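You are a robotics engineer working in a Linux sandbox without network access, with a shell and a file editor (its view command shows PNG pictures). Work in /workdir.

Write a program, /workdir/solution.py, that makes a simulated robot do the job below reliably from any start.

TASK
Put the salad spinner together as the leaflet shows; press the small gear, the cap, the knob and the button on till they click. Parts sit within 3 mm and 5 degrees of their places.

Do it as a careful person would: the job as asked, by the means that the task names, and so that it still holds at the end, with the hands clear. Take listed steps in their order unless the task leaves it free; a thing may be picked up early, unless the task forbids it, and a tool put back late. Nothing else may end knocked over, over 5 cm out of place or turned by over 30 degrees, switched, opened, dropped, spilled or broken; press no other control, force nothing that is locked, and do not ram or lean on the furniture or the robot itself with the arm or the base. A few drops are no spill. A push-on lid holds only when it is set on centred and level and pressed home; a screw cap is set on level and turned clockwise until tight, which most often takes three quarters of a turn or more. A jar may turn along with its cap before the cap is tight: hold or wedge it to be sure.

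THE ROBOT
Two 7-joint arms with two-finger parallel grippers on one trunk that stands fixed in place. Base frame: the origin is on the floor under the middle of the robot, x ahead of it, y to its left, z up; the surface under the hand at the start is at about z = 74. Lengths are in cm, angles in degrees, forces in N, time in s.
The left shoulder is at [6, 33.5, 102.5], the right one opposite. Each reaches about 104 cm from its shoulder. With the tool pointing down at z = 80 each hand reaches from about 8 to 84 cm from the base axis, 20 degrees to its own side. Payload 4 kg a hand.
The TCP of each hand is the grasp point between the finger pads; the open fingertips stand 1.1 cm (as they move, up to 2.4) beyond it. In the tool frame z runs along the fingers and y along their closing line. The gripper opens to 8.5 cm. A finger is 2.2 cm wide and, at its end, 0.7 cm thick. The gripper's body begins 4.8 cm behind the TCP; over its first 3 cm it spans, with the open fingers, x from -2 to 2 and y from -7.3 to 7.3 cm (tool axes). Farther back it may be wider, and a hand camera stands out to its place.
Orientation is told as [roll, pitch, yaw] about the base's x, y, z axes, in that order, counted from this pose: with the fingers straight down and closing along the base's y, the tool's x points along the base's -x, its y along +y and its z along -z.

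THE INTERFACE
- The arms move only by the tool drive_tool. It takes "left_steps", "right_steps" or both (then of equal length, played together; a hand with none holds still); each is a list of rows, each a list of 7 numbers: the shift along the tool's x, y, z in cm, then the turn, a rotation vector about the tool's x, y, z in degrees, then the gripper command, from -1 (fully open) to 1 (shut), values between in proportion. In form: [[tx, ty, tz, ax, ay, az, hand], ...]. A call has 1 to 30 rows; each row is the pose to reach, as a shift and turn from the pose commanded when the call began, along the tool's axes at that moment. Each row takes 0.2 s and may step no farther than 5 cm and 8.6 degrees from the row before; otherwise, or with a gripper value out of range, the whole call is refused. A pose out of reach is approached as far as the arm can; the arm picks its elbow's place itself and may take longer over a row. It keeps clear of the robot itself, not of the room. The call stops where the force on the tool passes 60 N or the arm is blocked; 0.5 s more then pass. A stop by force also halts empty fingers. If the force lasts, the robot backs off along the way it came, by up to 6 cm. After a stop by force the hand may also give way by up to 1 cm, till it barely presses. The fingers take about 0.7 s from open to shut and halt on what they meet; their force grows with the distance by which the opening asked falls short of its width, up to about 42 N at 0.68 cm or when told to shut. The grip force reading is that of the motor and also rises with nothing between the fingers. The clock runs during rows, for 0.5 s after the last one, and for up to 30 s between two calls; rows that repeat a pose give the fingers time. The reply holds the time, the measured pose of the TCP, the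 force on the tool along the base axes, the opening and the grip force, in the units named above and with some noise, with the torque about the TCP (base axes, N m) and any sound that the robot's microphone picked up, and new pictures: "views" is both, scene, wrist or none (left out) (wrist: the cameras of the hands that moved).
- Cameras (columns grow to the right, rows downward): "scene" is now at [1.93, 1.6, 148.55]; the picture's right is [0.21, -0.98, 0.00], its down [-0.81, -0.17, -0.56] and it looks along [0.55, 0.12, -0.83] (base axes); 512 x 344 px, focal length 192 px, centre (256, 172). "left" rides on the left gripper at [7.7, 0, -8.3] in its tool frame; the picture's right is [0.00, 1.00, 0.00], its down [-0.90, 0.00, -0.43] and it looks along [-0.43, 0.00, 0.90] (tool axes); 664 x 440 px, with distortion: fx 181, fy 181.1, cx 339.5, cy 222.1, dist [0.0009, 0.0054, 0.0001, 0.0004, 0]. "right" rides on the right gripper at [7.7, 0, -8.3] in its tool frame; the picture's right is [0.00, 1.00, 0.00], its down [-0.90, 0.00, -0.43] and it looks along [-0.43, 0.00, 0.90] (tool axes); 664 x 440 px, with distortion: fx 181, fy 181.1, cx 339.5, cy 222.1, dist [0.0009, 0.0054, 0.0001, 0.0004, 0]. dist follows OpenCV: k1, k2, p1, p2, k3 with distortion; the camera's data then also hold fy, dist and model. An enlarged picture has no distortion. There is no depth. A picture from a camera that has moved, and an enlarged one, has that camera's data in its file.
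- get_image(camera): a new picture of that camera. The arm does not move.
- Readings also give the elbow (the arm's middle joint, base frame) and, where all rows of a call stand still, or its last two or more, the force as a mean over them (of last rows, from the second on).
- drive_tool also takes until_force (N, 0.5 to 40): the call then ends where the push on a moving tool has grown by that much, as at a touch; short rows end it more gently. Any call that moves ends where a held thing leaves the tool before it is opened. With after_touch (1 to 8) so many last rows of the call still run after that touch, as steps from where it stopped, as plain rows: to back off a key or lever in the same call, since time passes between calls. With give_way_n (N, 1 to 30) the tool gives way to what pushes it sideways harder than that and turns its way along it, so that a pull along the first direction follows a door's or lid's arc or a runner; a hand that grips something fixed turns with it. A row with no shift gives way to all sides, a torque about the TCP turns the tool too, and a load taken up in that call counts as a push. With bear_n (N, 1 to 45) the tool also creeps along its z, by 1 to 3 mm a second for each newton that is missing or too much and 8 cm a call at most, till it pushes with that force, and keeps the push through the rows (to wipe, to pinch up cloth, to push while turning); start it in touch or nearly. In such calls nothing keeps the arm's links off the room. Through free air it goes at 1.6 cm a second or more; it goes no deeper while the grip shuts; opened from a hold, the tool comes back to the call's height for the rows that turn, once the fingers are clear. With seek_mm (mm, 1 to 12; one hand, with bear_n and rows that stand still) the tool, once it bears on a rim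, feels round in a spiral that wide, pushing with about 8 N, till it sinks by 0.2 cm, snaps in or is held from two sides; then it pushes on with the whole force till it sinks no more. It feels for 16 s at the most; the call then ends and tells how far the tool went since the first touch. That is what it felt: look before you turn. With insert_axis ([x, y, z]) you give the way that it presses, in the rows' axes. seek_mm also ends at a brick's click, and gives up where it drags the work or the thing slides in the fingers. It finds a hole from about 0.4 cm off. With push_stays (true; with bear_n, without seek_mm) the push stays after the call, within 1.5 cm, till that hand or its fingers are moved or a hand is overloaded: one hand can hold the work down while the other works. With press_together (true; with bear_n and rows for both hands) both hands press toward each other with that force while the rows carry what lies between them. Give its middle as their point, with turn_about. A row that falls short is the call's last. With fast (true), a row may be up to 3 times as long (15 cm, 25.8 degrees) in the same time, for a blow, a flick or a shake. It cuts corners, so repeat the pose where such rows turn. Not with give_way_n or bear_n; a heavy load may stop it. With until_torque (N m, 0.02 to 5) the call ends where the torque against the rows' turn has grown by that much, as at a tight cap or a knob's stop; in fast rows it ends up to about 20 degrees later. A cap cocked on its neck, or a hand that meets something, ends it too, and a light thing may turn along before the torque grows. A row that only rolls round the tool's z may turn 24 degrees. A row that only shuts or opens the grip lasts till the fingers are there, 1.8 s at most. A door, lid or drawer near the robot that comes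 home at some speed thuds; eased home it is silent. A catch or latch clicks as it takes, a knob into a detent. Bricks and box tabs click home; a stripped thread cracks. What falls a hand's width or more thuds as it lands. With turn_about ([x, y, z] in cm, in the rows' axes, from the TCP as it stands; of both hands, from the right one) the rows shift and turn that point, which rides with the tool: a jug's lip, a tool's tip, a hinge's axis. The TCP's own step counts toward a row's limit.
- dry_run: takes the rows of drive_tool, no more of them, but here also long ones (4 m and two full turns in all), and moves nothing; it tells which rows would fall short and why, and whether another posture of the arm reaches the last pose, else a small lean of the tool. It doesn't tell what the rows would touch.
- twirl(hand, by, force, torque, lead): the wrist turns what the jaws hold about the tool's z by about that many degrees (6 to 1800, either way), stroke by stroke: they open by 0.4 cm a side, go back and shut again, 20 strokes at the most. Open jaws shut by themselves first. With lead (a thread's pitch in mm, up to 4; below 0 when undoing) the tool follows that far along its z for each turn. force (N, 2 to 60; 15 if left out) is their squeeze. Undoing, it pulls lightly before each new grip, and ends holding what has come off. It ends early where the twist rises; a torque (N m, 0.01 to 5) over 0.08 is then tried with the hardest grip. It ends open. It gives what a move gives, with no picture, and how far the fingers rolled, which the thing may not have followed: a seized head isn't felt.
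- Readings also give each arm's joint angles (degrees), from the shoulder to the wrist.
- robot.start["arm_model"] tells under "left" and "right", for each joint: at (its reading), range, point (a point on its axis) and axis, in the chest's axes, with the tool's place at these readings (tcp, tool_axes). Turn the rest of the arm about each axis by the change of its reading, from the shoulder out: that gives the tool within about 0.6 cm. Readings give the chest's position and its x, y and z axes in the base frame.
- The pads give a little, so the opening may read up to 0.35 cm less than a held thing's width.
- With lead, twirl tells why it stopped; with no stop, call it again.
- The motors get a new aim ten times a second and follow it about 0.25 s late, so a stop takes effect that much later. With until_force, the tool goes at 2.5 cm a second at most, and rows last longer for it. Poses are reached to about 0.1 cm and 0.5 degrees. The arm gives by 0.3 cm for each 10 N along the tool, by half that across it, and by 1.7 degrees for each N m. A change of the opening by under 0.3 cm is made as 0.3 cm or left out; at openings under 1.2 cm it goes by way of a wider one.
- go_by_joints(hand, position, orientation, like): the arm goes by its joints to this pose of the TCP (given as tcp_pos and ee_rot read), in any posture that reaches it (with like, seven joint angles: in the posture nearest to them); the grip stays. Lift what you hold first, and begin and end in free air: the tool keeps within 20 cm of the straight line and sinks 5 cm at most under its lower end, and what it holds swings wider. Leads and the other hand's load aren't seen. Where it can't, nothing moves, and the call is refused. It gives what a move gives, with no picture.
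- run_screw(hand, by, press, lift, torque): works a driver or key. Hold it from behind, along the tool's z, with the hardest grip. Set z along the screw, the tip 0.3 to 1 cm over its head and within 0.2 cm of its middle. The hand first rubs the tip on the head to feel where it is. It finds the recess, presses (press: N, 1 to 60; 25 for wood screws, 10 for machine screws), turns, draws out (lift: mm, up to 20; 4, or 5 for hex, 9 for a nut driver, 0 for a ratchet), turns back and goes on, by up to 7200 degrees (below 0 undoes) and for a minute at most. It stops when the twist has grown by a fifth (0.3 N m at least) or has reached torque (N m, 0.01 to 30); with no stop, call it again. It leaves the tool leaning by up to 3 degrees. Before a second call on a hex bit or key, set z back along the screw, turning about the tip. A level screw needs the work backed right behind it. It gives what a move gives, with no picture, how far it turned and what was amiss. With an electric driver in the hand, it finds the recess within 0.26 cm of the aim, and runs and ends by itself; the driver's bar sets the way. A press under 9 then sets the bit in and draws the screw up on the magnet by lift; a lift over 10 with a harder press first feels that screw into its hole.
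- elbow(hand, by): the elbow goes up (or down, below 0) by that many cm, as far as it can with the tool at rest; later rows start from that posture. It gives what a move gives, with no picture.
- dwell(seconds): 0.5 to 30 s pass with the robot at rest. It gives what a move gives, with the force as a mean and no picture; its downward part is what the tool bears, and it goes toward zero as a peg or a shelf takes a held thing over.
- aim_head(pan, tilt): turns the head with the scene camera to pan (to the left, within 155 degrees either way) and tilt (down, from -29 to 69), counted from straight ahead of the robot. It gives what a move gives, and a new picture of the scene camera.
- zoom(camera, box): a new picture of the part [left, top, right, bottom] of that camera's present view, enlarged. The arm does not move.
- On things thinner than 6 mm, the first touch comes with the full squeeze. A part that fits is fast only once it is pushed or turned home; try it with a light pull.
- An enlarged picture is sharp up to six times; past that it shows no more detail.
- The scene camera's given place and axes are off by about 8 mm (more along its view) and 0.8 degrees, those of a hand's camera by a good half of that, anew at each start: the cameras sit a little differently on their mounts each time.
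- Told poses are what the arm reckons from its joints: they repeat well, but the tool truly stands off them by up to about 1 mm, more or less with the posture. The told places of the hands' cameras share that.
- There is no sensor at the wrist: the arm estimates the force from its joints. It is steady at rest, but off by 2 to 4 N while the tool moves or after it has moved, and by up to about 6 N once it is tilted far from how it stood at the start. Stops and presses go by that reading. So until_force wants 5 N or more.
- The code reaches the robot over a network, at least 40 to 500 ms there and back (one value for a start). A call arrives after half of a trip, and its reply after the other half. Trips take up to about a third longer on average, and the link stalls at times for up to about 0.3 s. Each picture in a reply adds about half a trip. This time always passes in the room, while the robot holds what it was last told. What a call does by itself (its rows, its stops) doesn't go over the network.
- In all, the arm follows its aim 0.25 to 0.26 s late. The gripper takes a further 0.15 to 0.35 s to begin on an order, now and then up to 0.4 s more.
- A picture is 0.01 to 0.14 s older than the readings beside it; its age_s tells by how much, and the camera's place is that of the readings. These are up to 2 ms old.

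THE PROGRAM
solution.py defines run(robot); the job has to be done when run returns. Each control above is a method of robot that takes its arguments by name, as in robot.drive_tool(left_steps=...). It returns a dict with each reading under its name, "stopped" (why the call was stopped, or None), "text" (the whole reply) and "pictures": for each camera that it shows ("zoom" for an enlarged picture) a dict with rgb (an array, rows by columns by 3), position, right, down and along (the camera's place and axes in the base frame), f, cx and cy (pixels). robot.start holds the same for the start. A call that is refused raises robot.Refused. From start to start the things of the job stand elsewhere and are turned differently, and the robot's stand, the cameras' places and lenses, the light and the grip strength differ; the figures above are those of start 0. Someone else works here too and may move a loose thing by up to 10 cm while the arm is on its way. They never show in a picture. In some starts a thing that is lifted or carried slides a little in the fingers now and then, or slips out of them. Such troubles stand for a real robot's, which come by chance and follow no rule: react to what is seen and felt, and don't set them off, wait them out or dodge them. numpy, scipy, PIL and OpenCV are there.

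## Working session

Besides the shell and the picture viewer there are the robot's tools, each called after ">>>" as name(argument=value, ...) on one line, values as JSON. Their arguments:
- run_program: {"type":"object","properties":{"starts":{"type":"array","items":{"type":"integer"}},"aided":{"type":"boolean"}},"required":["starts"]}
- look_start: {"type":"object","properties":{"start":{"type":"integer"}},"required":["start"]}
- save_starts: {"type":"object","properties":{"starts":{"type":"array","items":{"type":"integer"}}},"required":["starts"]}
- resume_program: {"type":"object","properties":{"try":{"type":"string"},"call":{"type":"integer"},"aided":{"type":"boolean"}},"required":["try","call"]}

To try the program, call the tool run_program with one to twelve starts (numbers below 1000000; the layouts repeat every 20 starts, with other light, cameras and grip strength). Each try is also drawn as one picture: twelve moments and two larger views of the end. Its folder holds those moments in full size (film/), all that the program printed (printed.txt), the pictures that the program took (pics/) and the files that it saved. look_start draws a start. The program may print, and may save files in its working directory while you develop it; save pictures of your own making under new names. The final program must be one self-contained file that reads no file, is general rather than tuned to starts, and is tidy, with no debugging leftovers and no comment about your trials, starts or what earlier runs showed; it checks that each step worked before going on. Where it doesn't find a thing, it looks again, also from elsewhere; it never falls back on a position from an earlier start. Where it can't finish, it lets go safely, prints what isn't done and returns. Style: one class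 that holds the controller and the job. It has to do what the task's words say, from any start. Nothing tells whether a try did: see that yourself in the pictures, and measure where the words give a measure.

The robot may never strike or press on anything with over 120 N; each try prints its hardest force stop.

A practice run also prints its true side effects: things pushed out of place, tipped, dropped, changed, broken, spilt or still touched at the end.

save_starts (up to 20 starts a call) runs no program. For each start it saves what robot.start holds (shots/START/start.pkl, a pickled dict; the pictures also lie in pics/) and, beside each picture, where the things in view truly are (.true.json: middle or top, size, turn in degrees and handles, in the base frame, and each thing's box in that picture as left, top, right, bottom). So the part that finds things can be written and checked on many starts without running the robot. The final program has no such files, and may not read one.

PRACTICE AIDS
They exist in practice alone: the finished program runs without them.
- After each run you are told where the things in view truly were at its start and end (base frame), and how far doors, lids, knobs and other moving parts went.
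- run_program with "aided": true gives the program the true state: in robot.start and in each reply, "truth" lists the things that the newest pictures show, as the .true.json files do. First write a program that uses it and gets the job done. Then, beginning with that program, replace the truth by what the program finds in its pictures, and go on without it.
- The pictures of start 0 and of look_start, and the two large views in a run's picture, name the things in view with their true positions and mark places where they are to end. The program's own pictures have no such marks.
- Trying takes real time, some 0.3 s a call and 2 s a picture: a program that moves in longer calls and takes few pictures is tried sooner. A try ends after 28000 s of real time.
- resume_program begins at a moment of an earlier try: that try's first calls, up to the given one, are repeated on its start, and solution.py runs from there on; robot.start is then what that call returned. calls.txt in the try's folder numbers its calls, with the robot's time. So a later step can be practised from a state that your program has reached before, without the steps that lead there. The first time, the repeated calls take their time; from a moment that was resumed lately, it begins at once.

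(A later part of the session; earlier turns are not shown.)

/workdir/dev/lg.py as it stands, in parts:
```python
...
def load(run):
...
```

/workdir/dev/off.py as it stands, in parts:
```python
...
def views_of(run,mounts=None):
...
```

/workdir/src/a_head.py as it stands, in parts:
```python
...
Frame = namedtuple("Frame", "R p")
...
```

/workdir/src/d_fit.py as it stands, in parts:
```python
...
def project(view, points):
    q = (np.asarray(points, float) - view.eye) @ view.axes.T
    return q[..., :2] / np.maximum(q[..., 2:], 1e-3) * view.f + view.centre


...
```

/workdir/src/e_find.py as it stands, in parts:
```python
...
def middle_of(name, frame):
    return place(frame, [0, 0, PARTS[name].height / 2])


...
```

```bash
cd /workdir; cat src/d_fit.py
```

```text
# ------------------------------------------------------------------------- fitting model edges
def aimed(view, mount):
    """The view with its told place and axes corrected by the mount's error."""
    return SimpleNamespace(**{**vars(view), "eye": view.told_eye + view.told_axes.T @ mount[3:],
                              "axes": turn(mount[:3]) @ view.told_axes})


def project(view, points):
    q = (np.asarray(points, float) - view.eye) @ view.axes.T
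    return q[..., :2] / np.maximum(q[..., 2:], 1e-3) * view.f + view.centre


def ray(view, pixel):
    return unit(np.append((np.asarray(pixel) - view.centre) / view.f, 1.0) @ view.axes)


def in_picture(view, pixels, margin=4):
    size = np.array(view.image.shape[1::-1])
    return np.all((pixels > margin) & (pixels < size - 1 - margin), axis=-1)


def behind_solids(points, eye, shape):
    """Which points the shape hides from the eye, all in the shape's frame."""
    hidden = np.zeros(len(points), bool)
    dx, dy, dz = (eye - points).T[:, :, None]
    for solid in shape:
        if solid.clear:
            continue
        x, y, z = (points - solid.at).T[:, :, None]
        (r0, z0), (r1, z1) = solid.corners[:-1].T, solid.corners[1:].T
        with np.errstate(all="ignore"):
            t = (z0 - z) / dz
            r = np.hypot(x + t * dx, y + t * dy)
            hit = (z0 == z1) & (t > 0) & (t < 1) & ((r - r0) * (r - r1) < 0)
            slope = (r1 - r0) / (z1 - z0)
            radius, growth = r0 + slope * (z - z0), slope * dz
            a, b = dx * dx + dy * dy - growth ** 2, x * dx + y * dy - radius * growth
            root = np.sqrt(b * b - a * (x * x + y * y - radius ** 2))
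            for t in ((-b - root) / a, (-b + root) / a):
                hit |= (t > 0) & (t < 1) & ((z + t * dz - z0) * (z + t * dz - z1) < 0)
        hidden |= hit.any(axis=1)
    return hidden


def behind_hand(view, points, margin=0.04):
    """Which points the camera's own gripper hides."""
    if view.tool is None:
        return np.zeros(len(points), bool)
    boxes = hand_boxes(view.opening)[:-3]
    eye = local(view.tool, view.eye)
    way = (local(view.tool, points) - eye)[:, None, :]
    with np.errstate(all="ignore"):
        low, high = (boxes[:, 0] - margin - eye) / way, (boxes[:, 1] + margin - eye) / way
    enter, leave = np.minimum(low, high).max(axis=2), np.maximum(low, high).min(axis=2)
    return np.any((enter < leave) & (leave > 0) & (enter < 1), axis=1)


def model_edges(shape, eye, spacing):
    """Points and tangents along the rings and outlines that the shape shows to the eye."""
    points, tangents, normals = [], [], []

    def add(solid, radius, height, angle, tangent, normal):
        c, s = np.cos(angle), np.sin(angle)
        points.append(np.column_stack([radius * c, radius * s, height + 0 * c]) + solid.at)
        tangents.append(np.column_stack([tangent[0] * c - tangent[1] * s,
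                                         tangent[0] * s + tangent[1] * c, tangent[2] + 0 * c]))
        normals.append(np.column_stack([normal[0] * c, normal[0] * s, normal[1] + 0 * c]))

    for solid in shape:
        steps = np.diff(solid.corners, axis=0)
        lengths = np.linalg.norm(steps, axis=1)
        outward = steps[:, ::-1] * [1, -1] / lengths[:, None]
        for i in np.flatnonzero(solid.shown):
            radius, height = solid.corners[i]
            count = int(np.clip(2 * np.pi * radius / spacing, 14, 140))
            normal = (outward[i - 1] if i else [0, 0.5]) + outward[min(i, len(steps) - 1)]
            add(solid, radius, height, (np.arange(count) + 0.5) * 2 * np.pi / count, (0, 1, 0),
                unit(normal))
        e = eye - solid.at
        for i in np.flatnonzero(solid.shown[1:] & (outward[:, 0] > 0.2)):
            cosine = ((outward[i] @ solid.corners[i] - outward[i, 1] * e[2])
                      / (outward[i, 0] * np.hypot(e[0], e[1]) + 1e-9))
            count = int(min(lengths[i] * np.hypot(e[0], e[1]) / np.linalg.norm(e) / spacing, 40))
            if abs(cosine) < 1 and count:
                line = solid.corners[i] + np.outer((np.arange(count) + 0.5) / count, steps[i])
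                for sign in (-1, 1):
                    angle = np.full(count, np.arctan2(e[1], e[0]) + sign * np.arccos(cosine))
                    add(solid, *line.T, angle, (steps[i, 0], 0, steps[i, 1]), outward[i])
    points, tangents, normals = np.vstack(points), np.vstack(tangents), np.vstack(normals)
    seen = ~behind_solids(points + 0.012 * normals, eye, shape)
    return points[seen], tangents[seen]


def expected_edges(view, shape, frame, others=(), spacing=7):
    """Where the shape's edges should show: points in its frame, pixels and normals."""
    eye = local(frame, view.eye)
    points, tangents = model_edges(shape, eye, spacing * np.linalg.norm(eye) / view.f)
    world = place(frame, points)
    pixels = project(view, world)
    along = project(view, world + 0.01 * tangents @ frame.R.T) - pixels
    normals = along[:, ::-1] * [1, -1] / (np.linalg.norm(along, axis=1)[:, None] + 1e-12)
    seen = in_picture(view, pixels) & ~behind_hand(view, world)
    for other, where in others:
        seen &= ~behind_solids(local(where, world), local(where, view.eye), other)
    return points[seen], pixels[seen], normals[seen]


def nearest_edges(view, pixels, normals, window):
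    """Offset along each normal to the likeliest edge in the picture, and its weight."""
    if not len(pixels):
        return np.zeros(0), np.zeros(0)
    steps = np.arange(-int(window) - 2, int(window) + 3)
    across = normals[:, ::-1] * [-1, 1]
    profile = 0.0
    for side in (-2, 0, 2):
        line = (pixels + side * across)[:, None, :] + steps[:, None] * normals[:, None, :]
        profile = profile + cv2.remap(view.image, line.astype(np.float32), None, cv2.INTER_LINEAR,
                                      borderMode=cv2.BORDER_REPLICATE) / 3
    slope = np.linalg.norm(profile[:, 2:] - profile[:, :-2], axis=2) / 2
    a, b, c = slope[:, :-2], slope[:, 1:-1], slope[:, 2:]
    peak = (b > a) & (b >= c)
    offsets = steps[2:-2] + np.where(peak, 0.5 * (a - c) / np.minimum(a - 2 * b + c, -1e-6), 0)
    weights = np.where(peak, b ** 3 / (b ** 3 + view.faint ** 3), 0)
    best = np.argmax(weights * np.exp(-0.5 * (offsets / (0.6 * window)) ** 2), axis=1)
    rows = np.arange(len(best))
    return offsets[rows, best], weights[rows, best]


def edge_maps(view):
    """How much each pixel looks like an edge, for eight directions of the edge's normal."""
    if not view.maps:
        gx, gy = (cv2.Sobel(view.image, cv2.CV_32F, *order) / 8 for order in ((1, 0), (0, 1)))
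        for k in range(8):
            c, s = float(np.cos(k * np.pi / 8)), float(np.sin(k * np.pi / 8))
            power, cross = ((gx * c + gy * s) ** 2).sum(axis=2), ((gy * c - gx * s) ** 2).sum(axis=2)
            edge = cv2.GaussianBlur(power / (power + 4 * cross + 3 * view.faint ** 2), (0, 0), 1.3)
            view.maps.append(np.pad(edge - cv2.GaussianBlur(edge, (0, 0), 5), MAP_BORDER))
    return view.maps


def shift_scores(view, pixels, normals, reach):
    """For each shift in the picture, how well the expected edges then lie on real ones."""
    maps = edge_maps(view)
    directions = np.round(np.arctan2(normals[:, 1], normals[:, 0]) * 8 / np.pi).astype(int) % 8
    size = 2 * reach + 1
    total = np.zeros((size, size), np.float32)
    for (u, v), k in zip(np.round(pixels).astype(int) + MAP_BORDER - reach, directions):
        total += maps[k][v:v + size, u:u + size]
    return total


def slide_and_scale(view, pixels, normals, leeway):
    """The expected edges, laid best on real ones; leeway is the doubt as a share of the range."""
    if not len(pixels):
        return pixels
    reach = min(int(leeway * view.f) + 1, MAP_BORDER - 20)
    offsets = pixels - pixels.mean(axis=0)
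    radius = np.linalg.norm(offsets, axis=1).max() + 1e-6
    steps = min(int(0.7 * leeway * radius / 2 + 0.5), 6)
    best, found = -np.inf, pixels
    for growth in np.arange(-steps, steps + 1) * 2 / radius:
        scores = shift_scores(view, pixels + growth * offsets, normals, reach)
        if scores.max() > best:
            v, u = np.unravel_index(np.argmax(scores), scores.shape)
            best, found = scores.max(), pixels + growth * offsets + [u - reach, v - reach]
    return found


def fit_shape(views, shape, guess, spread, search=0.0, others=(), mount=None, windows=(5, 4, 3, 3, 2)):
    """Fit the shape's frame to the edges in the views.

    spread gives how far the guess may be off: along x, y, z in cm, in tilt and in spin in degrees.
    search (cm) first slides the model over each picture.  With mount, the camera's mounting error
    is fitted too.  Each view may be off by the small error of the arm's own reckoning.
    The result's support is the share of the expected edges that the worst view confirms.
    """
    pivot = np.array([0.0, 0.0, np.mean([s.corners[:, 1].mean() for s in shape])])
    start = place(guess, pivot)
    mount_spread = [1e-7] * 6 if mount is None else [0.012] * 3 + [0.6] * 3
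    prior = np.concatenate([spread[:3], np.radians([spread[3], spread[3], spread[4]]), mount_spread,
                            [0.03 if len(views) > 1 else 1e-5] * (3 * len(views))])
    state = np.zeros(len(prior))

    def unpack():
        R = guess.R @ turn([state[3], state[4], 0]) @ turn([0, 0, state[5]])
        cameras = [aimed(v, v.mount if mount is None else mount + state[6:12]) for v in views]
        for k, camera in enumerate(cameras):
            camera.eye = camera.eye + state[12 + 3 * k:15 + 3 * k]
        return Frame(R, start + state[:3] - R @ pivot), cameras

    for window in ([0, 0] if search else []) + list(windows):
        frame, cameras = unpack()
        matches = []
        for camera in cameras:
            points, pixels, normals = expected_edges(camera, shape, frame, others)
            if window:
                offsets, weights = nearest_edges(camera, pixels, normals, window)
                found = pixels + offsets[:, None] * normals
            else:
                leeway = search / np.linalg.norm(start - camera.eye)
                found = slide_and_scale(camera, pixels, normals, leeway)
                weights = np.ones(len(pixels))
            matches.append((points, found, normals, weights * 60 / max(len(points), 60)))
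        for _ in range(3):
            frame, cameras = unpack()
            normal_matrix, gradient = np.diag(prior ** -2.0), state / prior ** 2
            for k, (camera, (points, found, normals, weights)) in enumerate(zip(cameras, matches)):
                world = place(frame, points)
                q = (world - camera.eye) @ camera.axes.T
                error = ((project(camera, world) - found) * normals).sum(axis=1)
                g = np.column_stack([normals, -(normals * q[:, :2]).sum(axis=1) / q[:, 2]])
                g *= camera.f / q[:, 2:]
                G = g @ camera.axes
                J = np.zeros((len(points), len(state)))
                J[:, :3], J[:, 12 + 3 * k:15 + 3 * k] = G, -G
                moment = np.cross(world - start - state[:3], G)
                J[:, 3:6] = moment @ np.column_stack([guess.R[:, :2], frame.R[:, 2]])
                J[:, 6:9], J[:, 9:12] = np.cross(q, g), -G @ camera.told_axes.T
                w = weights / (1 + (3 * error / (window or 60)) ** 2) / (1 if window else 25)
                normal_matrix += J.T @ (J * w[:, None])
                gradient += J.T @ (w * error)
            state -= np.linalg.solve(normal_matrix, gradient)
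    frame, cameras = unpack()
    confirmed, counts = [], []
    for camera in cameras:
        _, pixels, normals = expected_edges(camera, shape, frame, others)
        offsets, weights = nearest_edges(camera, pixels, normals, 2.5)
        confirmed.append(float((weights * np.exp(-0.5 * (offsets / 0.9) ** 2)).sum()))
        counts.append(len(pixels))
    return SimpleNamespace(frame=frame, mount=None if mount is None else mount + state[6:12],
                           support=min(c / max(n, 12) for c, n in zip(confirmed, counts)),
                           confirmed=sum(confirmed), expected=sum(counts), cameras=cameras,
                           strain=float(np.abs(state[12:]).max()))


def make_view(picture, mount, tool, opening):
    """A picture made ready for measuring, with its camera and the gripper that it may show."""
    u, _, vt = np.linalg.svd(np.array([picture["right"], picture["down"], picture["along"]], float))
    rgb = picture["rgb"].astype(np.float32)
    image = cv2.GaussianBlur(255 * (rgb / 255) ** 0.75, (0, 0), 0.9)
    grain = float(np.median(np.linalg.norm(image[:, 2:] - image[:, :-2], axis=2))) / 2
    view = SimpleNamespace(rgb=rgb, image=image, faint=0.8 + 1.5 * grain, maps=[], f=picture["f"],
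                           centre=np.array([picture["cx"], picture["cy"]]) - 0.5, mount=mount,
                           told_eye=np.array(picture["position"], float), told_axes=u @ vt,
                           tool=tool, opening=opening)
    return aimed(view, mount)
```

```bash
cd /workdir; cat src/e_find.py src/m_motion.py
```

```text
# ------------------------------------------------------------------------------ finding by colour
def wood_colour(view):
    """The table's colour in a wide view; all other colours are judged against it."""
    grid = np.array([(x, y, TABLE) for x in range(30, 80) for y in range(-55, 56)], float)
    pixels = project(view, grid)
    u, v = pixels[in_picture(view, pixels) & ~behind_hand(view, grid)].astype(int).T
    colours = view.rgb[v, u] + 4
    red, blue = np.log(colours[:, ::2] / colours[:, 1:2]).T
    wooden = (red > -0.1) & (red < 0.5) & (blue > -1.0) & (blue < -0.25)
    return np.median(colours[wooden] if wooden.sum() > 20 else colours, axis=0)


def colour_maps(rgb, wood):
    """For each colour of the scene, how much each pixel shows it, from 0 to 1."""
    r, light, b = np.moveaxis(np.log((cv2.GaussianBlur(rgb, (0, 0), 0.8) + 4) / wood), 2, 0)
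    red, blue = r - light, b - light
    plain = np.abs(red) < 0.45
    grey = plain & (blue > 0.2)
    maps = {"green": (red < -0.5) & (light > -1.3),
            "red": red > 0.55,
            "yellow": (blue < -0.9) & (red > -0.35) & (light > -0.2),
            "white": grey * np.clip((light - 0.08) / 0.32, 0, 1),
            "grey": grey & (light > -0.35),
            "black": (grey | (light < -1.1)) * (red < 0.45) * np.clip(-2.2 * light - 0.5, 0, 1),
            "table": (np.abs(red) < 0.35) & (blue > -0.8) & (light > -0.6) & (light < 0.3)}
    return {name: image.astype(np.float32) for name, image in maps.items()}


def ring_mean(image, inner, outer):
    """The mean of the image over a ring about each pixel."""
    distance = np.hypot(*np.mgrid[-int(outer):int(outer) + 1, -int(outer):int(outer) + 1])
    kernel = ((distance >= inner) & (distance <= outer)).astype(np.float32)
    return cv2.filter2D(image, -1, kernel / kernel.sum())


def patch_score(image, radius):
    """How much each pixel is the middle of a patch of this size that stands by itself."""
    return ring_mean(image, 0, radius) - ring_mean(image, 1.25 * radius + 4, 1.9 * radius + 6)


def sample(image, pixels):
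    where = np.asarray(pixels, np.float32)
    values = cv2.remap(image, where.reshape(-1, where.shape[-2], 2), None, cv2.INTER_LINEAR)
    return values.reshape(where.shape[:-1] + image.shape[2:])


def table_map(view, wood):
    """The view's colours laid out on the table as seen from above, with the leaflet marked."""
    x, y = np.meshgrid(np.arange(10, 110, 1 / MAP_SCALE), np.arange(-70, 75, 1 / MAP_SCALE))
    points = np.dstack([x, y, np.full_like(x, TABLE + 1)])
    pixels = project(view, points)
    seen = in_picture(view, pixels, 1)
    if view.tool is not None:
        hidden = behind_hand(view, points[::4, ::4].reshape(-1, 3), 0.3)
        seen &= ~np.kron(hidden.reshape(len(x) // 4, -1), np.ones((4, 4), bool))
    maps = {name: sample(image, pixels) * seen for name, image in colour_maps(view.rgb, wood).items()}
    paper = cv2.morphologyEx((maps["white"] > 0.6).astype(np.uint8), cv2.MORPH_CLOSE, np.ones((5, 5)))
    paper = cv2.morphologyEx(paper, cv2.MORPH_OPEN, np.ones((4, 4)))
    leaflet = np.zeros_like(paper)
    for outline in cv2.findContours(paper, cv2.RETR_EXTERNAL, cv2.CHAIN_APPROX_SIMPLE)[0]:
        hull = cv2.convexHull(outline)
        if cv2.contourArea(hull) > 500 * MAP_SCALE ** 2 and hull[:, 0, 0].min() > 35 * MAP_SCALE:
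            cv2.fillConvexPoly(leaflet, hull, 1)
    return SimpleNamespace(points=points, maps=maps, leaflet=leaflet > 0, seen=seen, eye=view.eye)


def sightings(table, name, count=5):
    """Where the part may be, the likeliest first: a score and a point of the map for each."""
    part = PARTS[name]
    radius = part.patch * MAP_SCALE
    score = patch_score(table.maps[part.colour], radius)
    if part.patch < 4:
        around = np.maximum(table.maps["table"], table.maps["green"] * (part.colour != "green"))
        score *= np.minimum(1.5 * ring_mean(around, 1.25 * radius + 4, 1.9 * radius + 10), 1)
    score[table.leaflet | (table.points[..., 0] > 90)] = 0
    found = []
    while len(found) < count and score.max() > 0.2:
        v, u = np.unravel_index(np.argmax(score), score.shape)
        found.append((float(score[v, u]), table.points[v, u]))
        cv2.circle(score, (int(u), int(v)), int(radius + 2 * MAP_SCALE), 0, -1)
    return found


def at_height(eye, point, height):
    """Where the line from the eye through the point is at this height."""
    return eye + (point - eye) * (height - eye[2]) / (point[2] - eye[2])


# -------------------------------------------------------------------------- searching for a pose
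def shrunk(view, factor):
    image = cv2.resize(view.image, None, fx=1 / factor, fy=1 / factor, interpolation=cv2.INTER_AREA)
    return SimpleNamespace(**{**vars(view), "image": image, "maps": [], "f": view.f / factor,
                              "centre": (view.centre + 0.5) / factor - 0.5})


def cube(reach, step):
    line = np.arange(-reach, reach + step / 2, step)
    return np.stack(np.meshgrid(line, line, line), axis=-1).reshape(len(line) ** 2, -1, 3)


def middle_of(name, frame):
    return place(frame, [0, 0, PARTS[name].height / 2])


def frame_about(name, middle, axis):
    return Frame(turn_onto(UP, axis), middle - unit(axis) * PARTS[name].height / 2)


def colour_centre(views, wood, name, guess):
    """The point near the guess at which all the views show a patch of the part's colour."""
    points = guess + cube(3.0, 0.15)
    scores = []
    for view in views:
        small = cv2.resize(colour_maps(view.rgb, wood)[PARTS[name].colour], None, fx=0.25, fy=0.25,
                           interpolation=cv2.INTER_AREA)
        radius = PARTS[name].patch * view.f / 4 / np.linalg.norm(guess - view.eye)
        scores.append(sample(patch_score(small, 1.1 * radius), project(view, points) / 4 - 0.375))
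    score = (np.mean(scores, axis=0) + np.min(scores, axis=0)) / 2 * (points[..., 2] > TABLE + 0.5)
    return points.reshape(-1, 3)[np.argmax(score)], float(score.max())


def search_pose(views, name, middle, others=(), reach=0.7):
    """The best fit of a small part whose middle is about known, whichever way it lies."""
    shape, shifts = SHAPES[name], cube(reach, 0.07)
    coarse = [shrunk(view, view.f / np.linalg.norm(middle - view.eye) / 16) for view in views]
    slide = int(16 * 1.8 * reach) + 1
    offsets = [project(view, middle + shifts) - project(view, middle) + slide for view in coarse]
    trials = []
    for k in range(300):
        z = 1 - (2 * k + 1) / 300
        axis = heading(137.508 * k) * np.sqrt(1 - z * z) + z * UP
        score = 0.0
        for view, offset in zip(coarse, offsets):
            _, pixels, normals = expected_edges(view, shape, frame_about(name, middle, axis), others, 3)
            score = score + sample(shift_scores(view, pixels, normals, slide), offset)
        trials.append((score.max(), axis, middle + shifts.reshape(-1, 3)[np.argmax(score)]))
    starts = []
    for _, axis, point in sorted(trials, key=lambda trial: -trial[0]):
        if len(starts) < 5 and all(angle_between(axis, other) > 25 for other, _ in starts):
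            starts.append((axis, point))
    spread, fits = (0.3, 0.3, 0.3, 10, 1e-3), []
    medium = [shrunk(view, 2) for view in views]
    for axis, point in starts + [(-starts[0][0], starts[0][1])]:
        rough = fit_shape(medium, shape, frame_about(name, point, axis), spread, others=others)
        fits.append(fit_shape(views, shape, rough.frame, spread, others=others, windows=(4, 3, 2)))
    return max(fits, key=lambda fit: fit.confirmed - 0.3 * fit.expected)
class SpinnerJob:
    """The controller of both arms and the assembly job."""

    def __init__(self, robot):
        self.robot = robot
        self.reading = robot.start
        self.yaw = {hand: robot.start[hand + "_ee_rot"][2] for hand in SIDE}
        self.grip = {hand: -1.0 for hand in SIDE}
        self.mount = {name: np.zeros(6) for name in ("left", "right", "scene")}
        self.lens = {}
        for name, picture in robot.start["pictures"].items():
            tool = self.tool(name) if name in SIDE else Frame(np.eye(3), np.zeros(3))
            axes = np.array([picture["right"], picture["down"], picture["along"]], float)
            self.lens[name] = SimpleNamespace(
                eye=local(tool, picture["position"]), axes=axes @ tool.R, f=picture["f"],
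                centre=np.array([picture["cx"], picture["cy"]]), size=picture["rgb"].shape[1::-1])

    # ------------------------------------------------------------------------------- readings
    def pose(self, hand):
        return np.array([*self.reading[hand + "_tcp_pos"], *self.reading[hand + "_ee_rot"][:2],
                         self.yaw[hand]], float)

    def tool(self, hand):
        return tool_frame(self.pose(hand))

    def opening(self, hand):
        return float(self.reading[hand + "_gripper_width"])

    def force(self, hand):
        return np.array(self.reading[hand + "_force"], float)

    def note(self, reply):
        """Keep a reply's readings, with the yaws counted on through whole turns."""
        self.reading = reply
        for hand in SIDE:
            self.yaw[hand] += wrap(reply[hand + "_ee_rot"][2] - self.yaw[hand])
        return reply

    # --------------------------------------------------------------------------------- motion
    def pose_of(self, hand, frame):
        """The tool frame as a pose, with its yaw in the turn that the wrist can reach there."""
        roll, pitch, yaw = Rotation.from_matrix(frame.R @ TOOL_DOWN).as_euler("xyz", degrees=True)
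        middle = azimuth(frame.p[:2] - SHOULDER[hand]) + SIDE[hand] * 145
        return np.array([*frame.p, roll, pitch, middle + wrap(yaw - middle)])

    def rows(self, hand, poses):
        here = self.tool(hand)
        steps = []
        for pose in poses:
            there = compose(inverse(here), tool_frame(pose))
            rotvec = Rotation.from_matrix(there.R).as_rotvec(degrees=True)
            steps.append([*map(float, there.p), *map(float, rotvec), self.grip[hand]])
        return steps

    def drive(self, hand, rows, **options):
        return self.note(self.robot.drive_tool(**{hand + "_steps": rows}, **options))

    def move(self, hand, *waypoints, step=4.0, **options):
        """Go through the poses along straight lines; tell whether the last one was reached."""
        path, last = [], self.pose(hand)
        for goal in map(np.asarray, waypoints):
            change = goal - last
            count = max(np.linalg.norm(change[:3]) / step, np.abs(change[3:]).sum() / 7.5)
            path += list(np.linspace(last, goal, int(count) + 2)[1:]) + [goal]
            last = goal
        path.pop()
        while path:
            turned = np.abs(np.array(path)[:, 3:] - self.pose(hand)[3:]).sum(axis=1)
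            count = min([30, len(path), *np.flatnonzero(turned > 160)[:1]])
            reply = self.drive(hand, self.rows(hand, path[:count]), **options)
            miss = np.abs(self.pose(hand) - path[count - 1])
            if reply["stopped"] or np.linalg.norm(miss[:3]) > 0.5 or miss[3:].sum() > 2.5:
                return False
            path = path[count:]
        return True

    def settle(self, hand, pose, tolerance=0.025):
        """Take out what is left between the tool and the pose, in free air."""
        for _ in range(4):
            miss = np.abs(self.pose(hand) - pose)
            if miss[:3].max() < tolerance and miss[3:].max() < 0.35:
                break
            self.move(hand, pose)

    def set_opening(self, hand, width):
        self.grip[hand] = float(np.clip(1 - 2 * width / FULL_OPENING, -1, 1))
        self.drive(hand, [[0.0] * 6 + [self.grip[hand]]] * 3)

    # -------------------------------------------------------------------------------- cameras
    def look(self, camera, centre, radius):
        """An enlarged picture of the ball about the centre, as far as the camera sees it."""
        lens = self.lens[camera]
        tool = self.tool(camera) if camera in SIDE else None
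        middle = (np.asarray(centre) if tool is None else local(tool, centre)) - lens.eye
        ball = (middle + radius * np.vstack([np.eye(3), -np.eye(3)]) @ lens.axes) @ lens.axes.T
        pixels = ball[:, :2] / np.maximum(ball[:, 2:], 1.0) * lens.f + lens.centre
        size = np.array(lens.size, float)
        low, high = (np.clip(bound, 0, size) for bound in (pixels.min(axis=0), pixels.max(axis=0)))
        half = size / 2 * max(*((high - low) / size), 1 / MAX_ZOOM)
        mid = np.clip((low + high) / 2, half, size - half)
        box = [int(round(v)) for v in (*(mid - half), *(mid + half))]
        picture = self.robot.zoom(camera=camera, box=box)["pictures"]["zoom"]
        return make_view(picture, self.mount[camera], tool, tool and self.opening(camera))
```

```bash
cd /workdir/dev; cat build.sh rec.py lg.py off.py x0.py xd.py t7.py
```

```text
#!/bin/bash
# build.sh [extra dev files] -> solution.py
cd /workdir; cat src/[a-y]_*.py > solution.py
if [ $# -eq 0 ]; then cat src/z_*.py >> solution.py; else for f in "$@"; do echo >> solution.py; cat dev/$f >> solution.py; done; fi
python3 -m py_compile solution.py
import pickle as _pk
class _Rec:
    """Development only: logs every call and reply."""
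    def __init__(s,robot):
        s._r=robot; s.start=robot.start; s.Refused=robot.Refused; s._f=open('log.pkl','wb'); s._n=0
        s._dump('start',{},robot.start)
    def _dump(s,name,kw,r):
        _pk.dump((s._n,name,kw,r),s._f); s._f.flush()
    def __getattr__(s,name):
        def f(**kw):
            s._n+=1
            r=getattr(s._r,name)(**kw)
            s._dump(name,kw,r)
            return r
        return f
import pickle,glob
def load(run):
    if not '/' in run: run=sorted(glob.glob(f'/workdir/runs/{run}*'))[0]
    out=[]
    with open(run+'/log.pkl','rb') as f:
        while True:
            try: out.append(pickle.load(f))
            except EOFError: break
    return out
# offline helpers
import glob,sys,pickle
src=''.join(open(f).read() for f in sorted(glob.glob('/workdir/src/[a-l]_*.py')))
exec(compile(src,'core','exec'))
from lg import load
def views_of(run,mounts=None):
    V={}; last=None
    for n,name,kw,r in (load(run) if isinstance(run,str) else run):
        if 'left_tcp_pos' in r: last=r
        if name=='zoom':
            h=kw['camera']; tool=op=None
            if h!='scene': tool=tool_frame(np.array([*last[h+'_tcp_pos'],*last[h+'_ee_rot']])); op=last[h+'_gripper_width']
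            V[n]=make_view(r['pictures']['zoom'],(mounts or {}).get(h,np.zeros(6)),tool,op); V[n].hand=h; V[n].truth={t['name']:t for t in r.get('truth',[])}
    return V
def overlay(cam,shape,frame,others=(),im=None,gamma=1):
    if im is None: im=(255*(cam.rgb[...,::-1]/255)**gamma).astype(np.uint8).copy()
    _,px,n=expected_edges(cam,shape,frame,others); o,w=nearest_edges(cam,px,n,2.5)
    for (u,v),a,b in zip(px,o,w): cv2.circle(im,(int(round(u)),int(round(v))),1,(255,0,255) if abs(a)<1.2 and b>.4 else (255,255,0),-1)
    return im
def sheet(ims,path='/workdir/pics/m.png',cols=3,sc=1,labels=None,flip=True):
    ims=[cv2.resize(i[::-1,::-1] if flip else i,(int(664*sc),int(440*sc)),interpolation=cv2.INTER_AREA) for i in ims]
    for i,l in zip(ims,labels or []): cv2.putText(i,str(l),(3,13),0,.45,(0,0,0),3); cv2.putText(i,str(l),(3,13),0,.45,(0,255,255),1)
    while len(ims)%cols: ims.append(0*ims[0])
    cv2.imwrite(path,np.vstack([np.hstack(ims[i:i+cols]) for i in range(0,len(ims),cols)]))
def show(f): 
    return f"p={f.frame.p.round(3)} tilt={tilt_of(f.frame):.2f} az={azimuth(f.frame.R[:,2]):.0f} yaw={azimuth(f.frame.R[:,0]):.1f} sup={f.support:.2f} {f.confirmed:.0f}/{f.expected} strain={f.strain:.3f}"+('' if f.mount is None else f" mount {np.degrees(f.mount[:3]).round(2)} {f.mount[3:].round(3)}")
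TN={'bowl':'spinner bowl','basket':'spinner basket','cover':'basket cover','lid':'spinner lid','small gear':'small gear','large gear':'large gear','cap':'gear cap','knob':'crank knob','button':'brake button'}
def show(f): 
    return f"p={f.frame.p.round(3)} tilt={tilt_of(f.frame):.2f} az={azimuth(f.frame.R[:,2]):.0f} yaw={azimuth(f.frame.R[:,0]):.1f} sup={f.support:.2f} {f.confirmed:.0f}/{f.expected} strain={f.strain:.3f}"+('' if f.mount is None else f" mount {np.degrees(f.mount[:3]).round(2)} {f.mount[3:].round(3)}")
class X(SpinnerJob):
    def __init__(s,robot):
        super().__init__(robot); s.T={t['name']:t for t in robot.start['truth']}
    def tr(s,*names):
        r=s.robot.get_image(camera='scene')
        for t in r['truth']: s.T[t['name']]=t
        for n in names: t=s.T[n]; print('  TRUE',n,t['centre'],t['yaw'],t['tilt'],t['foot_top_z'])
    def st(s,h,tag):
        r=s.reading; ex=[l for l in r['text'].split('\n') if not l.startswith(('left','right','t:','chest','head'))]
        print(s.robot._n,tag,s.pose(h).round(2),'F',r[h+'_force'],'w',s.opening(h),r[h+'_grip_force'],[e[:90] for e in ex])
    def eye(s,h,P,off,yaw=0,pitch=0):
        R=tool_frame(np.array([0,0,0,0,pitch,yaw])).R
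        ok=s.move(h,[*(np.array(P)+turn_z(yaw)@np.array(off,float)-R@CAMERA_IN_TOOL),0,pitch,yaw])
        if not ok: s.st(h,'SHORT')
    def cal(s,h,name,g,rad):
        V=[]
        for yaw,off in ((0,(-12,0,26)),(0,(-8,-8*SIDE[h],26)),(90*SIDE[h],(-7,3*SIDE[h],26)),(180*SIDE[h],(-3,0,26))):
            s.eye(h,g.p,off,yaw); V.append(s.look(h,g.p,rad))
        f=fit_shape(V,SHAPES[name],g,(2,2,.001,.01,5),search=1.5,mount=np.zeros(6)); print(name,show(f)); s.mount[h]=f.mount
        return f.frame
    def meas(s,h,name,g,rad,offs,dz=0,yaw=0,spread=(1,1,.05,1,5),others=()):
        V=[]; P=place(g,[0,0,dz])
        for off in offs:
            s.eye(h,P,off,yaw); V.append(s.look(h,P,rad))
        f=fit_shape(V,SHAPES[name],g,spread,search=.6,others=others); print(name,show(f)); return f.frame
    def pick(s,h,P,w,yaw,lift=4):
        g=np.array([P[0],P[1],P[2]+tip_depth(w),0,0,yaw]); u=np.array([0,0,1,0,0,0.])
        s.move(h,g+6*u); s.set_opening(h,w+1.6); s.move(h,g+1*u); s.settle(h,g+1*u); s.move(h,g,step=.3,until_force=8); s.st(h,'down')
        s.set_opening(h,0); s.st(h,'shut'); t=s.tool(h); s.move(h,g+lift*u,step=1.5); s.st(h,'lifted'); return t
    def inhand(s,h,name,held,rad,dz=0):
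        t=s.tool(h); g=compose(t,held); f=fit_shape([s.look(h,place(g,[0,0,dz]),rad)],SHAPES[name],g,(.3,.3,.3,3,3),search=.3)
        print(s.robot._n,'inhand',name,show(f),'moved',(f.frame.p-g.p).round(3)); return compose(inverse(t),f.frame)
    def lower(s,h,held,target,above,force=6):
        g=s.pose_of(h,compose(target,inverse(held))); u=np.array([0,0,1,0,0,0.])
        s.move(h,g+above*u,step=2); s.settle(h,g+above*u); s.st(h,'hover'); s.move(h,g-.5*u,step=.2,until_force=force); s.st(h,'down'); print('   left',s.pose(h)[2]-g[2])
        return g
    def release(s,h,w,up=8):
        s.set_opening(h,w); s.move(h,s.pose(h)+[0,0,up,0,0,0],step=2)
def run(robot):
    s=X(_Rec(robot)); c=lambda n:np.array(s.T[n]['centre'])
    s.move('left',[32,48,105,0,0,0]); s.move('right',[32,-48,105,0,0,0])
    s.robot.aim_head(pan=0,tilt=56)
    r=s.robot.get_image(camera='scene') if 0 else None
    p=s.robot.zoom(camera='scene',box=[106,60,406,262])
    for t in p['truth']: s.T[t['name']]=t
    s.robot.zoom(camera='scene',box=[230,110,380,211])
    g=c('spinner lid'); g[2]=74; h='right'
    for yaw,off in ((0,(-12,0,26)),(0,(-8,8,26)),(-90,(-7,-3,26)),(-180,(-3,0,26))):
        s.eye(h,g,off,yaw); s.look(h,g,12)
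    s.move(h,[*s.pose(h)[:3],0,0,0])
    b=c('prep board'); s.eye(h,b,(-10,0,30)); s.robot.zoom(camera=h,box=[150,80,514,321])
    for n in ('small gear','large gear','gear cap','crank knob','brake button'):
        for off in ((-9,11,15),(-9,-11,15)):
            P=c(n); off=np.array(off,float)
            if np.linalg.norm((P+off+[7.7,0,0]-c('spinner bowl'))[:2])<20: off[2]=22
            R=tool_frame(np.zeros(6)).R; g=np.r_[P+off-R@CAMERA_IN_TOOL,0,0,0]; q=s.pose(h); z=max(g[2],q[2])
            s.move(h,np.r_[q[:2],z,0,0,0],np.r_[g[:2],z,0,0,0],g)
            r=s.look(h,P+np.random.randn(3)*.4,5.5 if n=='large gear' else 3.5)
from off import *
import glob,time
D=pickle.load(open('m009.pkl','rb')); rng=np.random.default_rng(0); rows=[]; out={}
for r in D:
    V=views_of(r,{'right':D[r]}); ns=sorted(V); w=wood_colour(V[ns[2]]); T={}
    for n in ns: T.update(V[n].truth)
    row=[]
    for name,k in (('small gear',7),('cap',11),('knob',13),('button',15)):
        vs=[V[ns[k]],V[ns[k+1]]]; t=T[TN[name]]; c=np.array(t['centre']); t0=time.time()
        m,sc=colour_centre(vs,w,name,c+rng.uniform(-1.5,1.5,3)*[1,1,.3]); f=search_pose(vs,name,m)
        print(r[-2:],name[:5],f"col {sc:.2f} off {np.linalg.norm(m-middle_of(name,f.frame)):.2f} err",(middle_of(name,f.frame)-c).round(2),f"tilt {tilt_of(f.frame):.1f}/{t['tilt']} z {f.frame.p[2]:.2f} sup {f.support:.2f} {f.confirmed:.0f}/{f.expected} {time.time()-t0:.1f}s")
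        out[r,name]=(f.frame.R,f.frame.p,ns[k])
        for cam in f.cameras:
            im=overlay(cam,SHAPES[name],f.frame,gamma=.7); u,v=project(cam,middle_of(name,f.frame)).astype(int); im=np.pad(im,((200,200),(200,200),(0,0)))[v+82:v+318,u+82:u+318]
            row.append(im[::-1,::-1])
    rows.append(np.hstack(row))
cv2.imwrite('/workdir/pics/m.png',np.vstack(rows)); pickle.dump(out,open('p009.pkl','wb'))
```

```bash
cd /workdir; cat lay.py; python3 lay.py | head -70; ls shots | head -50
```

```text
import json,sys
for s in map(int,sys.argv[1:]):
    T={}
    for c in ['scene','left','right']:
        for t in json.load(open(f'shots/{s}/pics/000_{c}.true.json'))['things']:
            T[t['name']]=t
    print('--',s)
    for n,t in T.items():
        ex={k:v for k,v in t.items() if k not in('name','centre','size','yaw','tilt','foot_top_z','box')}
        print('  %-16s'%n,t.get('centre'),t.get('yaw'),t.get('tilt'),t.get('foot_top_z'),ex or '')
0
1
10
11
12
13
14
15
16
17
18
19
2
3
4
5
6
7
8
9
```

View /workdir/start0/pics/000_scene.png

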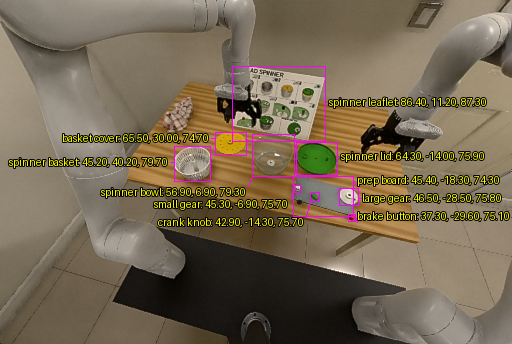

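```bash
cd /workdir; cat > dev/lay2.py <<'E'
import json,sys
N={'spinner bowl':'bowl','spinner lid':'lid','prep board':'brd','large gear':'LG','small gear':'sg','gear cap':'cap','crank knob':'kn','brake button':'bt'}
for s in range(20):
    T={}
    for c in ['scene','left','right']:
        for t in json.load(open(f'shots/{s}/pics/000_{c}.true.json'))['things']: T[t['name']]=t
    o=[]
    for n,k in N.items():
        if n not in T: o.append(k+' ?'); continue
        t=T[n]; x,y,z=t['centre']
        o.append(f"{k} {x:.0f},{y:.0f}"+(f",{z-74:.1f}/{t['tilt']:.0f}" if k not in('bowl','lid','brd') else f"@{t['yaw']:.0f}" if k=='brd' else ''))
    print(s,' '.join(o))
E
python3 dev/lay2.py
```

```text
0 bowl 57,7 lid 64,-14 brd 45,-18@-95 LG 46,-28,1.8/0 sg 45,-7,1.7/0 cap 39,-8,1.1/26 kn 43,-14,1.7/90 bt 37,-30,1.1/0
1 bowl 56,18 lid 64,-9 brd 44,-12@-92 LG 46,-23,1.8/0 sg 50,2,1.4/22 cap 46,-9,1.4/0 kn 50,-5,1.7/90 bt 41,-12,1.8/0
2 bowl 55,13 lid 66,-17 brd 41,-18@-86 LG 40,-23,1.8/0 sg 40,-8,1.7/0 cap 34,-15,1.2/30 kn 51,-2,1.0/90 bt 42,-14,1.8/0
3 bowl 58,-5 lid 63,-30 brd 43,-31@-84 LG 44,-38,1.8/0 sg 37,-30,1.7/0 cap 37,-41,1.1/25 kn 49,-27,1.7/90 bt 43,-28,1.8/0
4 bowl 64,-0 lid 74,-34 brd 44,-26@-90 LG 47,-38,1.8/0 sg 52,-20,1.4/22 cap 35,-39,0.7/180 kn 34,-25,1.0/90 bt 39,-32,1.8/0
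5 bowl 54,-4 lid 68,-39 brd 41,-32@-88 LG 42,-44,1.8/0 sg 47,-18,1.4/24 cap 40,-18,1.2/30 kn 33,-22,1.0/90 bt 46,-30,1.8/0
6 bowl 64,16 lid 65,-7 brd 44,-12@-90 LG 47,-17,1.8/0 sg 37,-9,1.4/23 cap 52,0,1.1/23 kn 37,-15,1.0/90 bt 41,-3,1.8/0
7 bowl 51,10 lid 50,-14 brd 30,-16@-90 LG 34,-24,1.8/0 sg 22,-8,1.4/22 cap 24,-25,1.4/0 kn 36,1,1.0/90 bt 26,-2,1.0/90
8 bowl 60,1 lid 61,-23 brd 40,-26@-90 LG 42,-34,1.8/0 sg 37,-11,1.1/99 cap 41,-18,1.4/0 kn 34,-15,1.7/90 bt 38,-23,1.8/0
9 bowl 50,13 lid 55,-15 brd 34,-18@-87 LG 34,-22,1.8/0 sg 40,-3,1.0/0 cap 36,-15,1.4/0 kn 41,-12,1.4/105 bt 31,-6,1.8/0
10 bowl 59,12 lid 64,-11 brd 45,-17@-97 LG 47,-27,1.8/0 sg 36,-21,1.1/99 cap 41,-5,1.4/0 kn 38,-15,1.5/111 bt 46,-2,1.0/90
11 bowl 54,-2 lid 57,-38 brd 36,-31@-88 LG 40,-42,1.8/0 sg 41,-20,1.7/0 cap 30,-25,1.4/0 kn 28,-34,1.4/76 bt 27,-31,1.0/90
12 bowl 47,12 lid 55,-24 brd 34,-21@-90 LG 37,-28,1.8/0 sg 28,-8,1.4/24 cap 29,-12,1.4/0 kn 45,-20,1.0/90 bt 37,-16,1.8/0
13 bowl 52,22 lid 60,-18 brd 34,-12@-94 LG 36,-24,1.8/10 sg 38,-3,1.7/0 cap 29,-3,1.4/0 kn 37,-9,2.4/0 bt 29,-7,1.8/0
14 bowl 48,6 lid 55,-19 brd 34,-22@-90 LG 33,-30,1.8/0 sg 41,-15,1.7/0 cap 31,-8,1.1/22 kn 38,-10,1.7/90 bt 26,-15,1.0/90
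15 bowl 56,8 lid 64,-20 brd 44,-22@-90 LG 48,-27,1.8/0 sg 49,-12,1.7/0 cap 39,-24,1.4/0 kn 49,-18,1.7/90 bt 43,-18,1.8/0
16 bowl 46,16 lid 49,-10 brd 30,-12@-90 LG 33,-23,1.8/0 sg 35,-3,1.7/0 cap 27,2,1.1/25 kn 38,-7,1.0/90 bt 21,-6,1.0/90
17 bowl 60,15 lid 66,-8 brd 44,-14@-91 LG 48,-20,1.8/0 sg 49,-6,1.7/0 cap 39,-1,1.1/26 kn 45,-7,1.7/90 bt 50,1,1.1/0
18 bowl 54,14 lid 61,-12 brd 40,-17@-88 LG 40,-24,1.8/0 sg 38,-15,1.7/0 cap 33,-13,1.2/30 kn 41,-32,1.0/90 bt 37,-8,1.8/0
19 bowl 43,5 lid 59,-29 brd 30,-23@-91 LG 31,-28,1.8/0 sg 22,-28,1.4/23 cap 34,-13,1.4/0 kn 31,-18,1.7/90 bt 36,-17,1.8/0
```

```bash
cd /workdir/dev; cat > t9.py <<'E'
from off import *
D=pickle.load(open('m009.pkl','rb')); P=pickle.load(open('p009.pkl','rb')); ims=[]
for r in D:
    if r[-2:] not in ('24','27','30','34','36','33'): continue
    V=views_of(r,{'right':D[r]}); ns=sorted(V)
    R,p,_=P[r,'button']
    for k in (15,16):
        cam=V[ns[k]]; im=(255*(cam.rgb[...,::-1]/255)**.8).astype(np.uint8)
        u,v=project(cam,middle_of('button',Frame(R,p))).astype(int); im=np.pad(im,((200,200),(200,200),(0,0)))[v+90:v+310,u+90:u+310]
        ims.append(cv2.resize(im[::-1,::-1],None,fx=1.4,fy=1.4,interpolation=cv2.INTER_CUBIC))
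cv2.imwrite('/workdir/pics/m.png',np.vstack([np.hstack(ims[i:i+4]) for i in range(0,12,4)]))
E
python3 t9.py; cat t8.py | head -40
```

```text
from off import *
from scipy.optimize import minimize
D=pickle.load(open('m009.pkl','rb')); P=pickle.load(open('p009.pkl','rb'))
VV={r:views_of(r,{'right':D[r]}) for r in D}
def get(s,name,flip=False):
    r=[k for k in D if k.endswith(str(s))][0]; R,p,n=P[r,name]; V=VV[r]; ns=sorted(V); f=Frame(R,p)
    if flip: f=frame_about(name,middle_of(name,f),-R[:,2])
    return [V[n],V[ns[ns.index(n)+1]]],f
def opt(name,mk,x0,S):
    def ev(x,upd=False):
        sh=mk(*x); tot=0
        for i,(vs,f) in enumerate(S):
            ft=fit_shape(vs,sh,f,(.2,.2,.2,5,1e-3),windows=(6,4,3) if upd else (3,2)); tot+=ft.confirmed
            if upd: S[i]=(vs,ft.frame); print('   ',f"{ft.support:.2f} tilt {tilt_of(ft.frame):.1f} z {ft.frame.p[2]:.2f}",end='')
        if upd: print()
        return tot
    x=np.array(x0,float); ev(x,True)
    for step in (.03,.015):
        for i in range(len(x)):
            c=[x+np.eye(len(x))[i]*step*k for k in (-2,-1,0,1,2)]; sc=[ev(y) for y in c]; x=c[int(np.argmax(sc))]
        print(name,x.round(3),ev(x,True))
    return mk(*x),S
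res={}
res['cap']=opt('cap',lambda r,h,rc,c:[lathe((0,1),(rc-c,1,0),(rc-c,c),(rc,0),(r,0),(r,h),(0,1.5))],[1.1,1.33,.73,.1],[get(s,'cap') for s in (24,27,28,30,33,34,36)])
res['knob']=opt('knob',lambda r,h,rc,c:[lathe((0,1),(rc-c,1,0),(rc-c,c),(rc,0),(r,0),(r,h),(0,3.4))],[1.05,3.25,.53,.1],[get(24,'knob',1),get(27,'knob'),get(30,'knob'),get(33,'knob',1),get(34,'knob'),get(36,'knob',1)])
res['button']=opt('button',lambda r,c,cz,q:[lathe((0,0),(r-c,0),(r,cz),(r,2.2-q),(r-.134*q,2.2-.5*q,0),(r-.5*q,2.2-.134*q,0),(r-q,2.2,0),(0,2.2))],[1,.12,.12,.3],[get(24,'button',1),get(27,'button',1),get(28,'button',1),get(30,'button',1),get(33,'button',1),get(34,'button'),get(36,'button')])
res['small gear']=opt('small gear',lambda r,h,rc,t:[lathe((0,1.3),(rc,1.3,0),(rc,0),(1.15,0,0),(1.15,t,0),(r,t),(r,h),(0,2.1))],[.9,2.0,.58,.8],[get(s,'small gear') for s in (28,30,33)])
rows=[]
for name,(sh,S) in res.items():
    row=[]
    for vs,f in (S*2)[:3]:
        for v in vs:
            im=overlay(v,sh,f,gamma=.7); u,w=project(v,middle_of(name,f)).astype(int); row.append(np.pad(im,((200,200),(200,200),(0,0)))[w+80:w+320,u+80:u+320][::-1,::-1])
    rows.append(np.hstack(row))
cv2.imwrite('/workdir/pics/m.png',cv2.resize(np.vstack(rows),None,fx=1.35,fy=1.35))
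```

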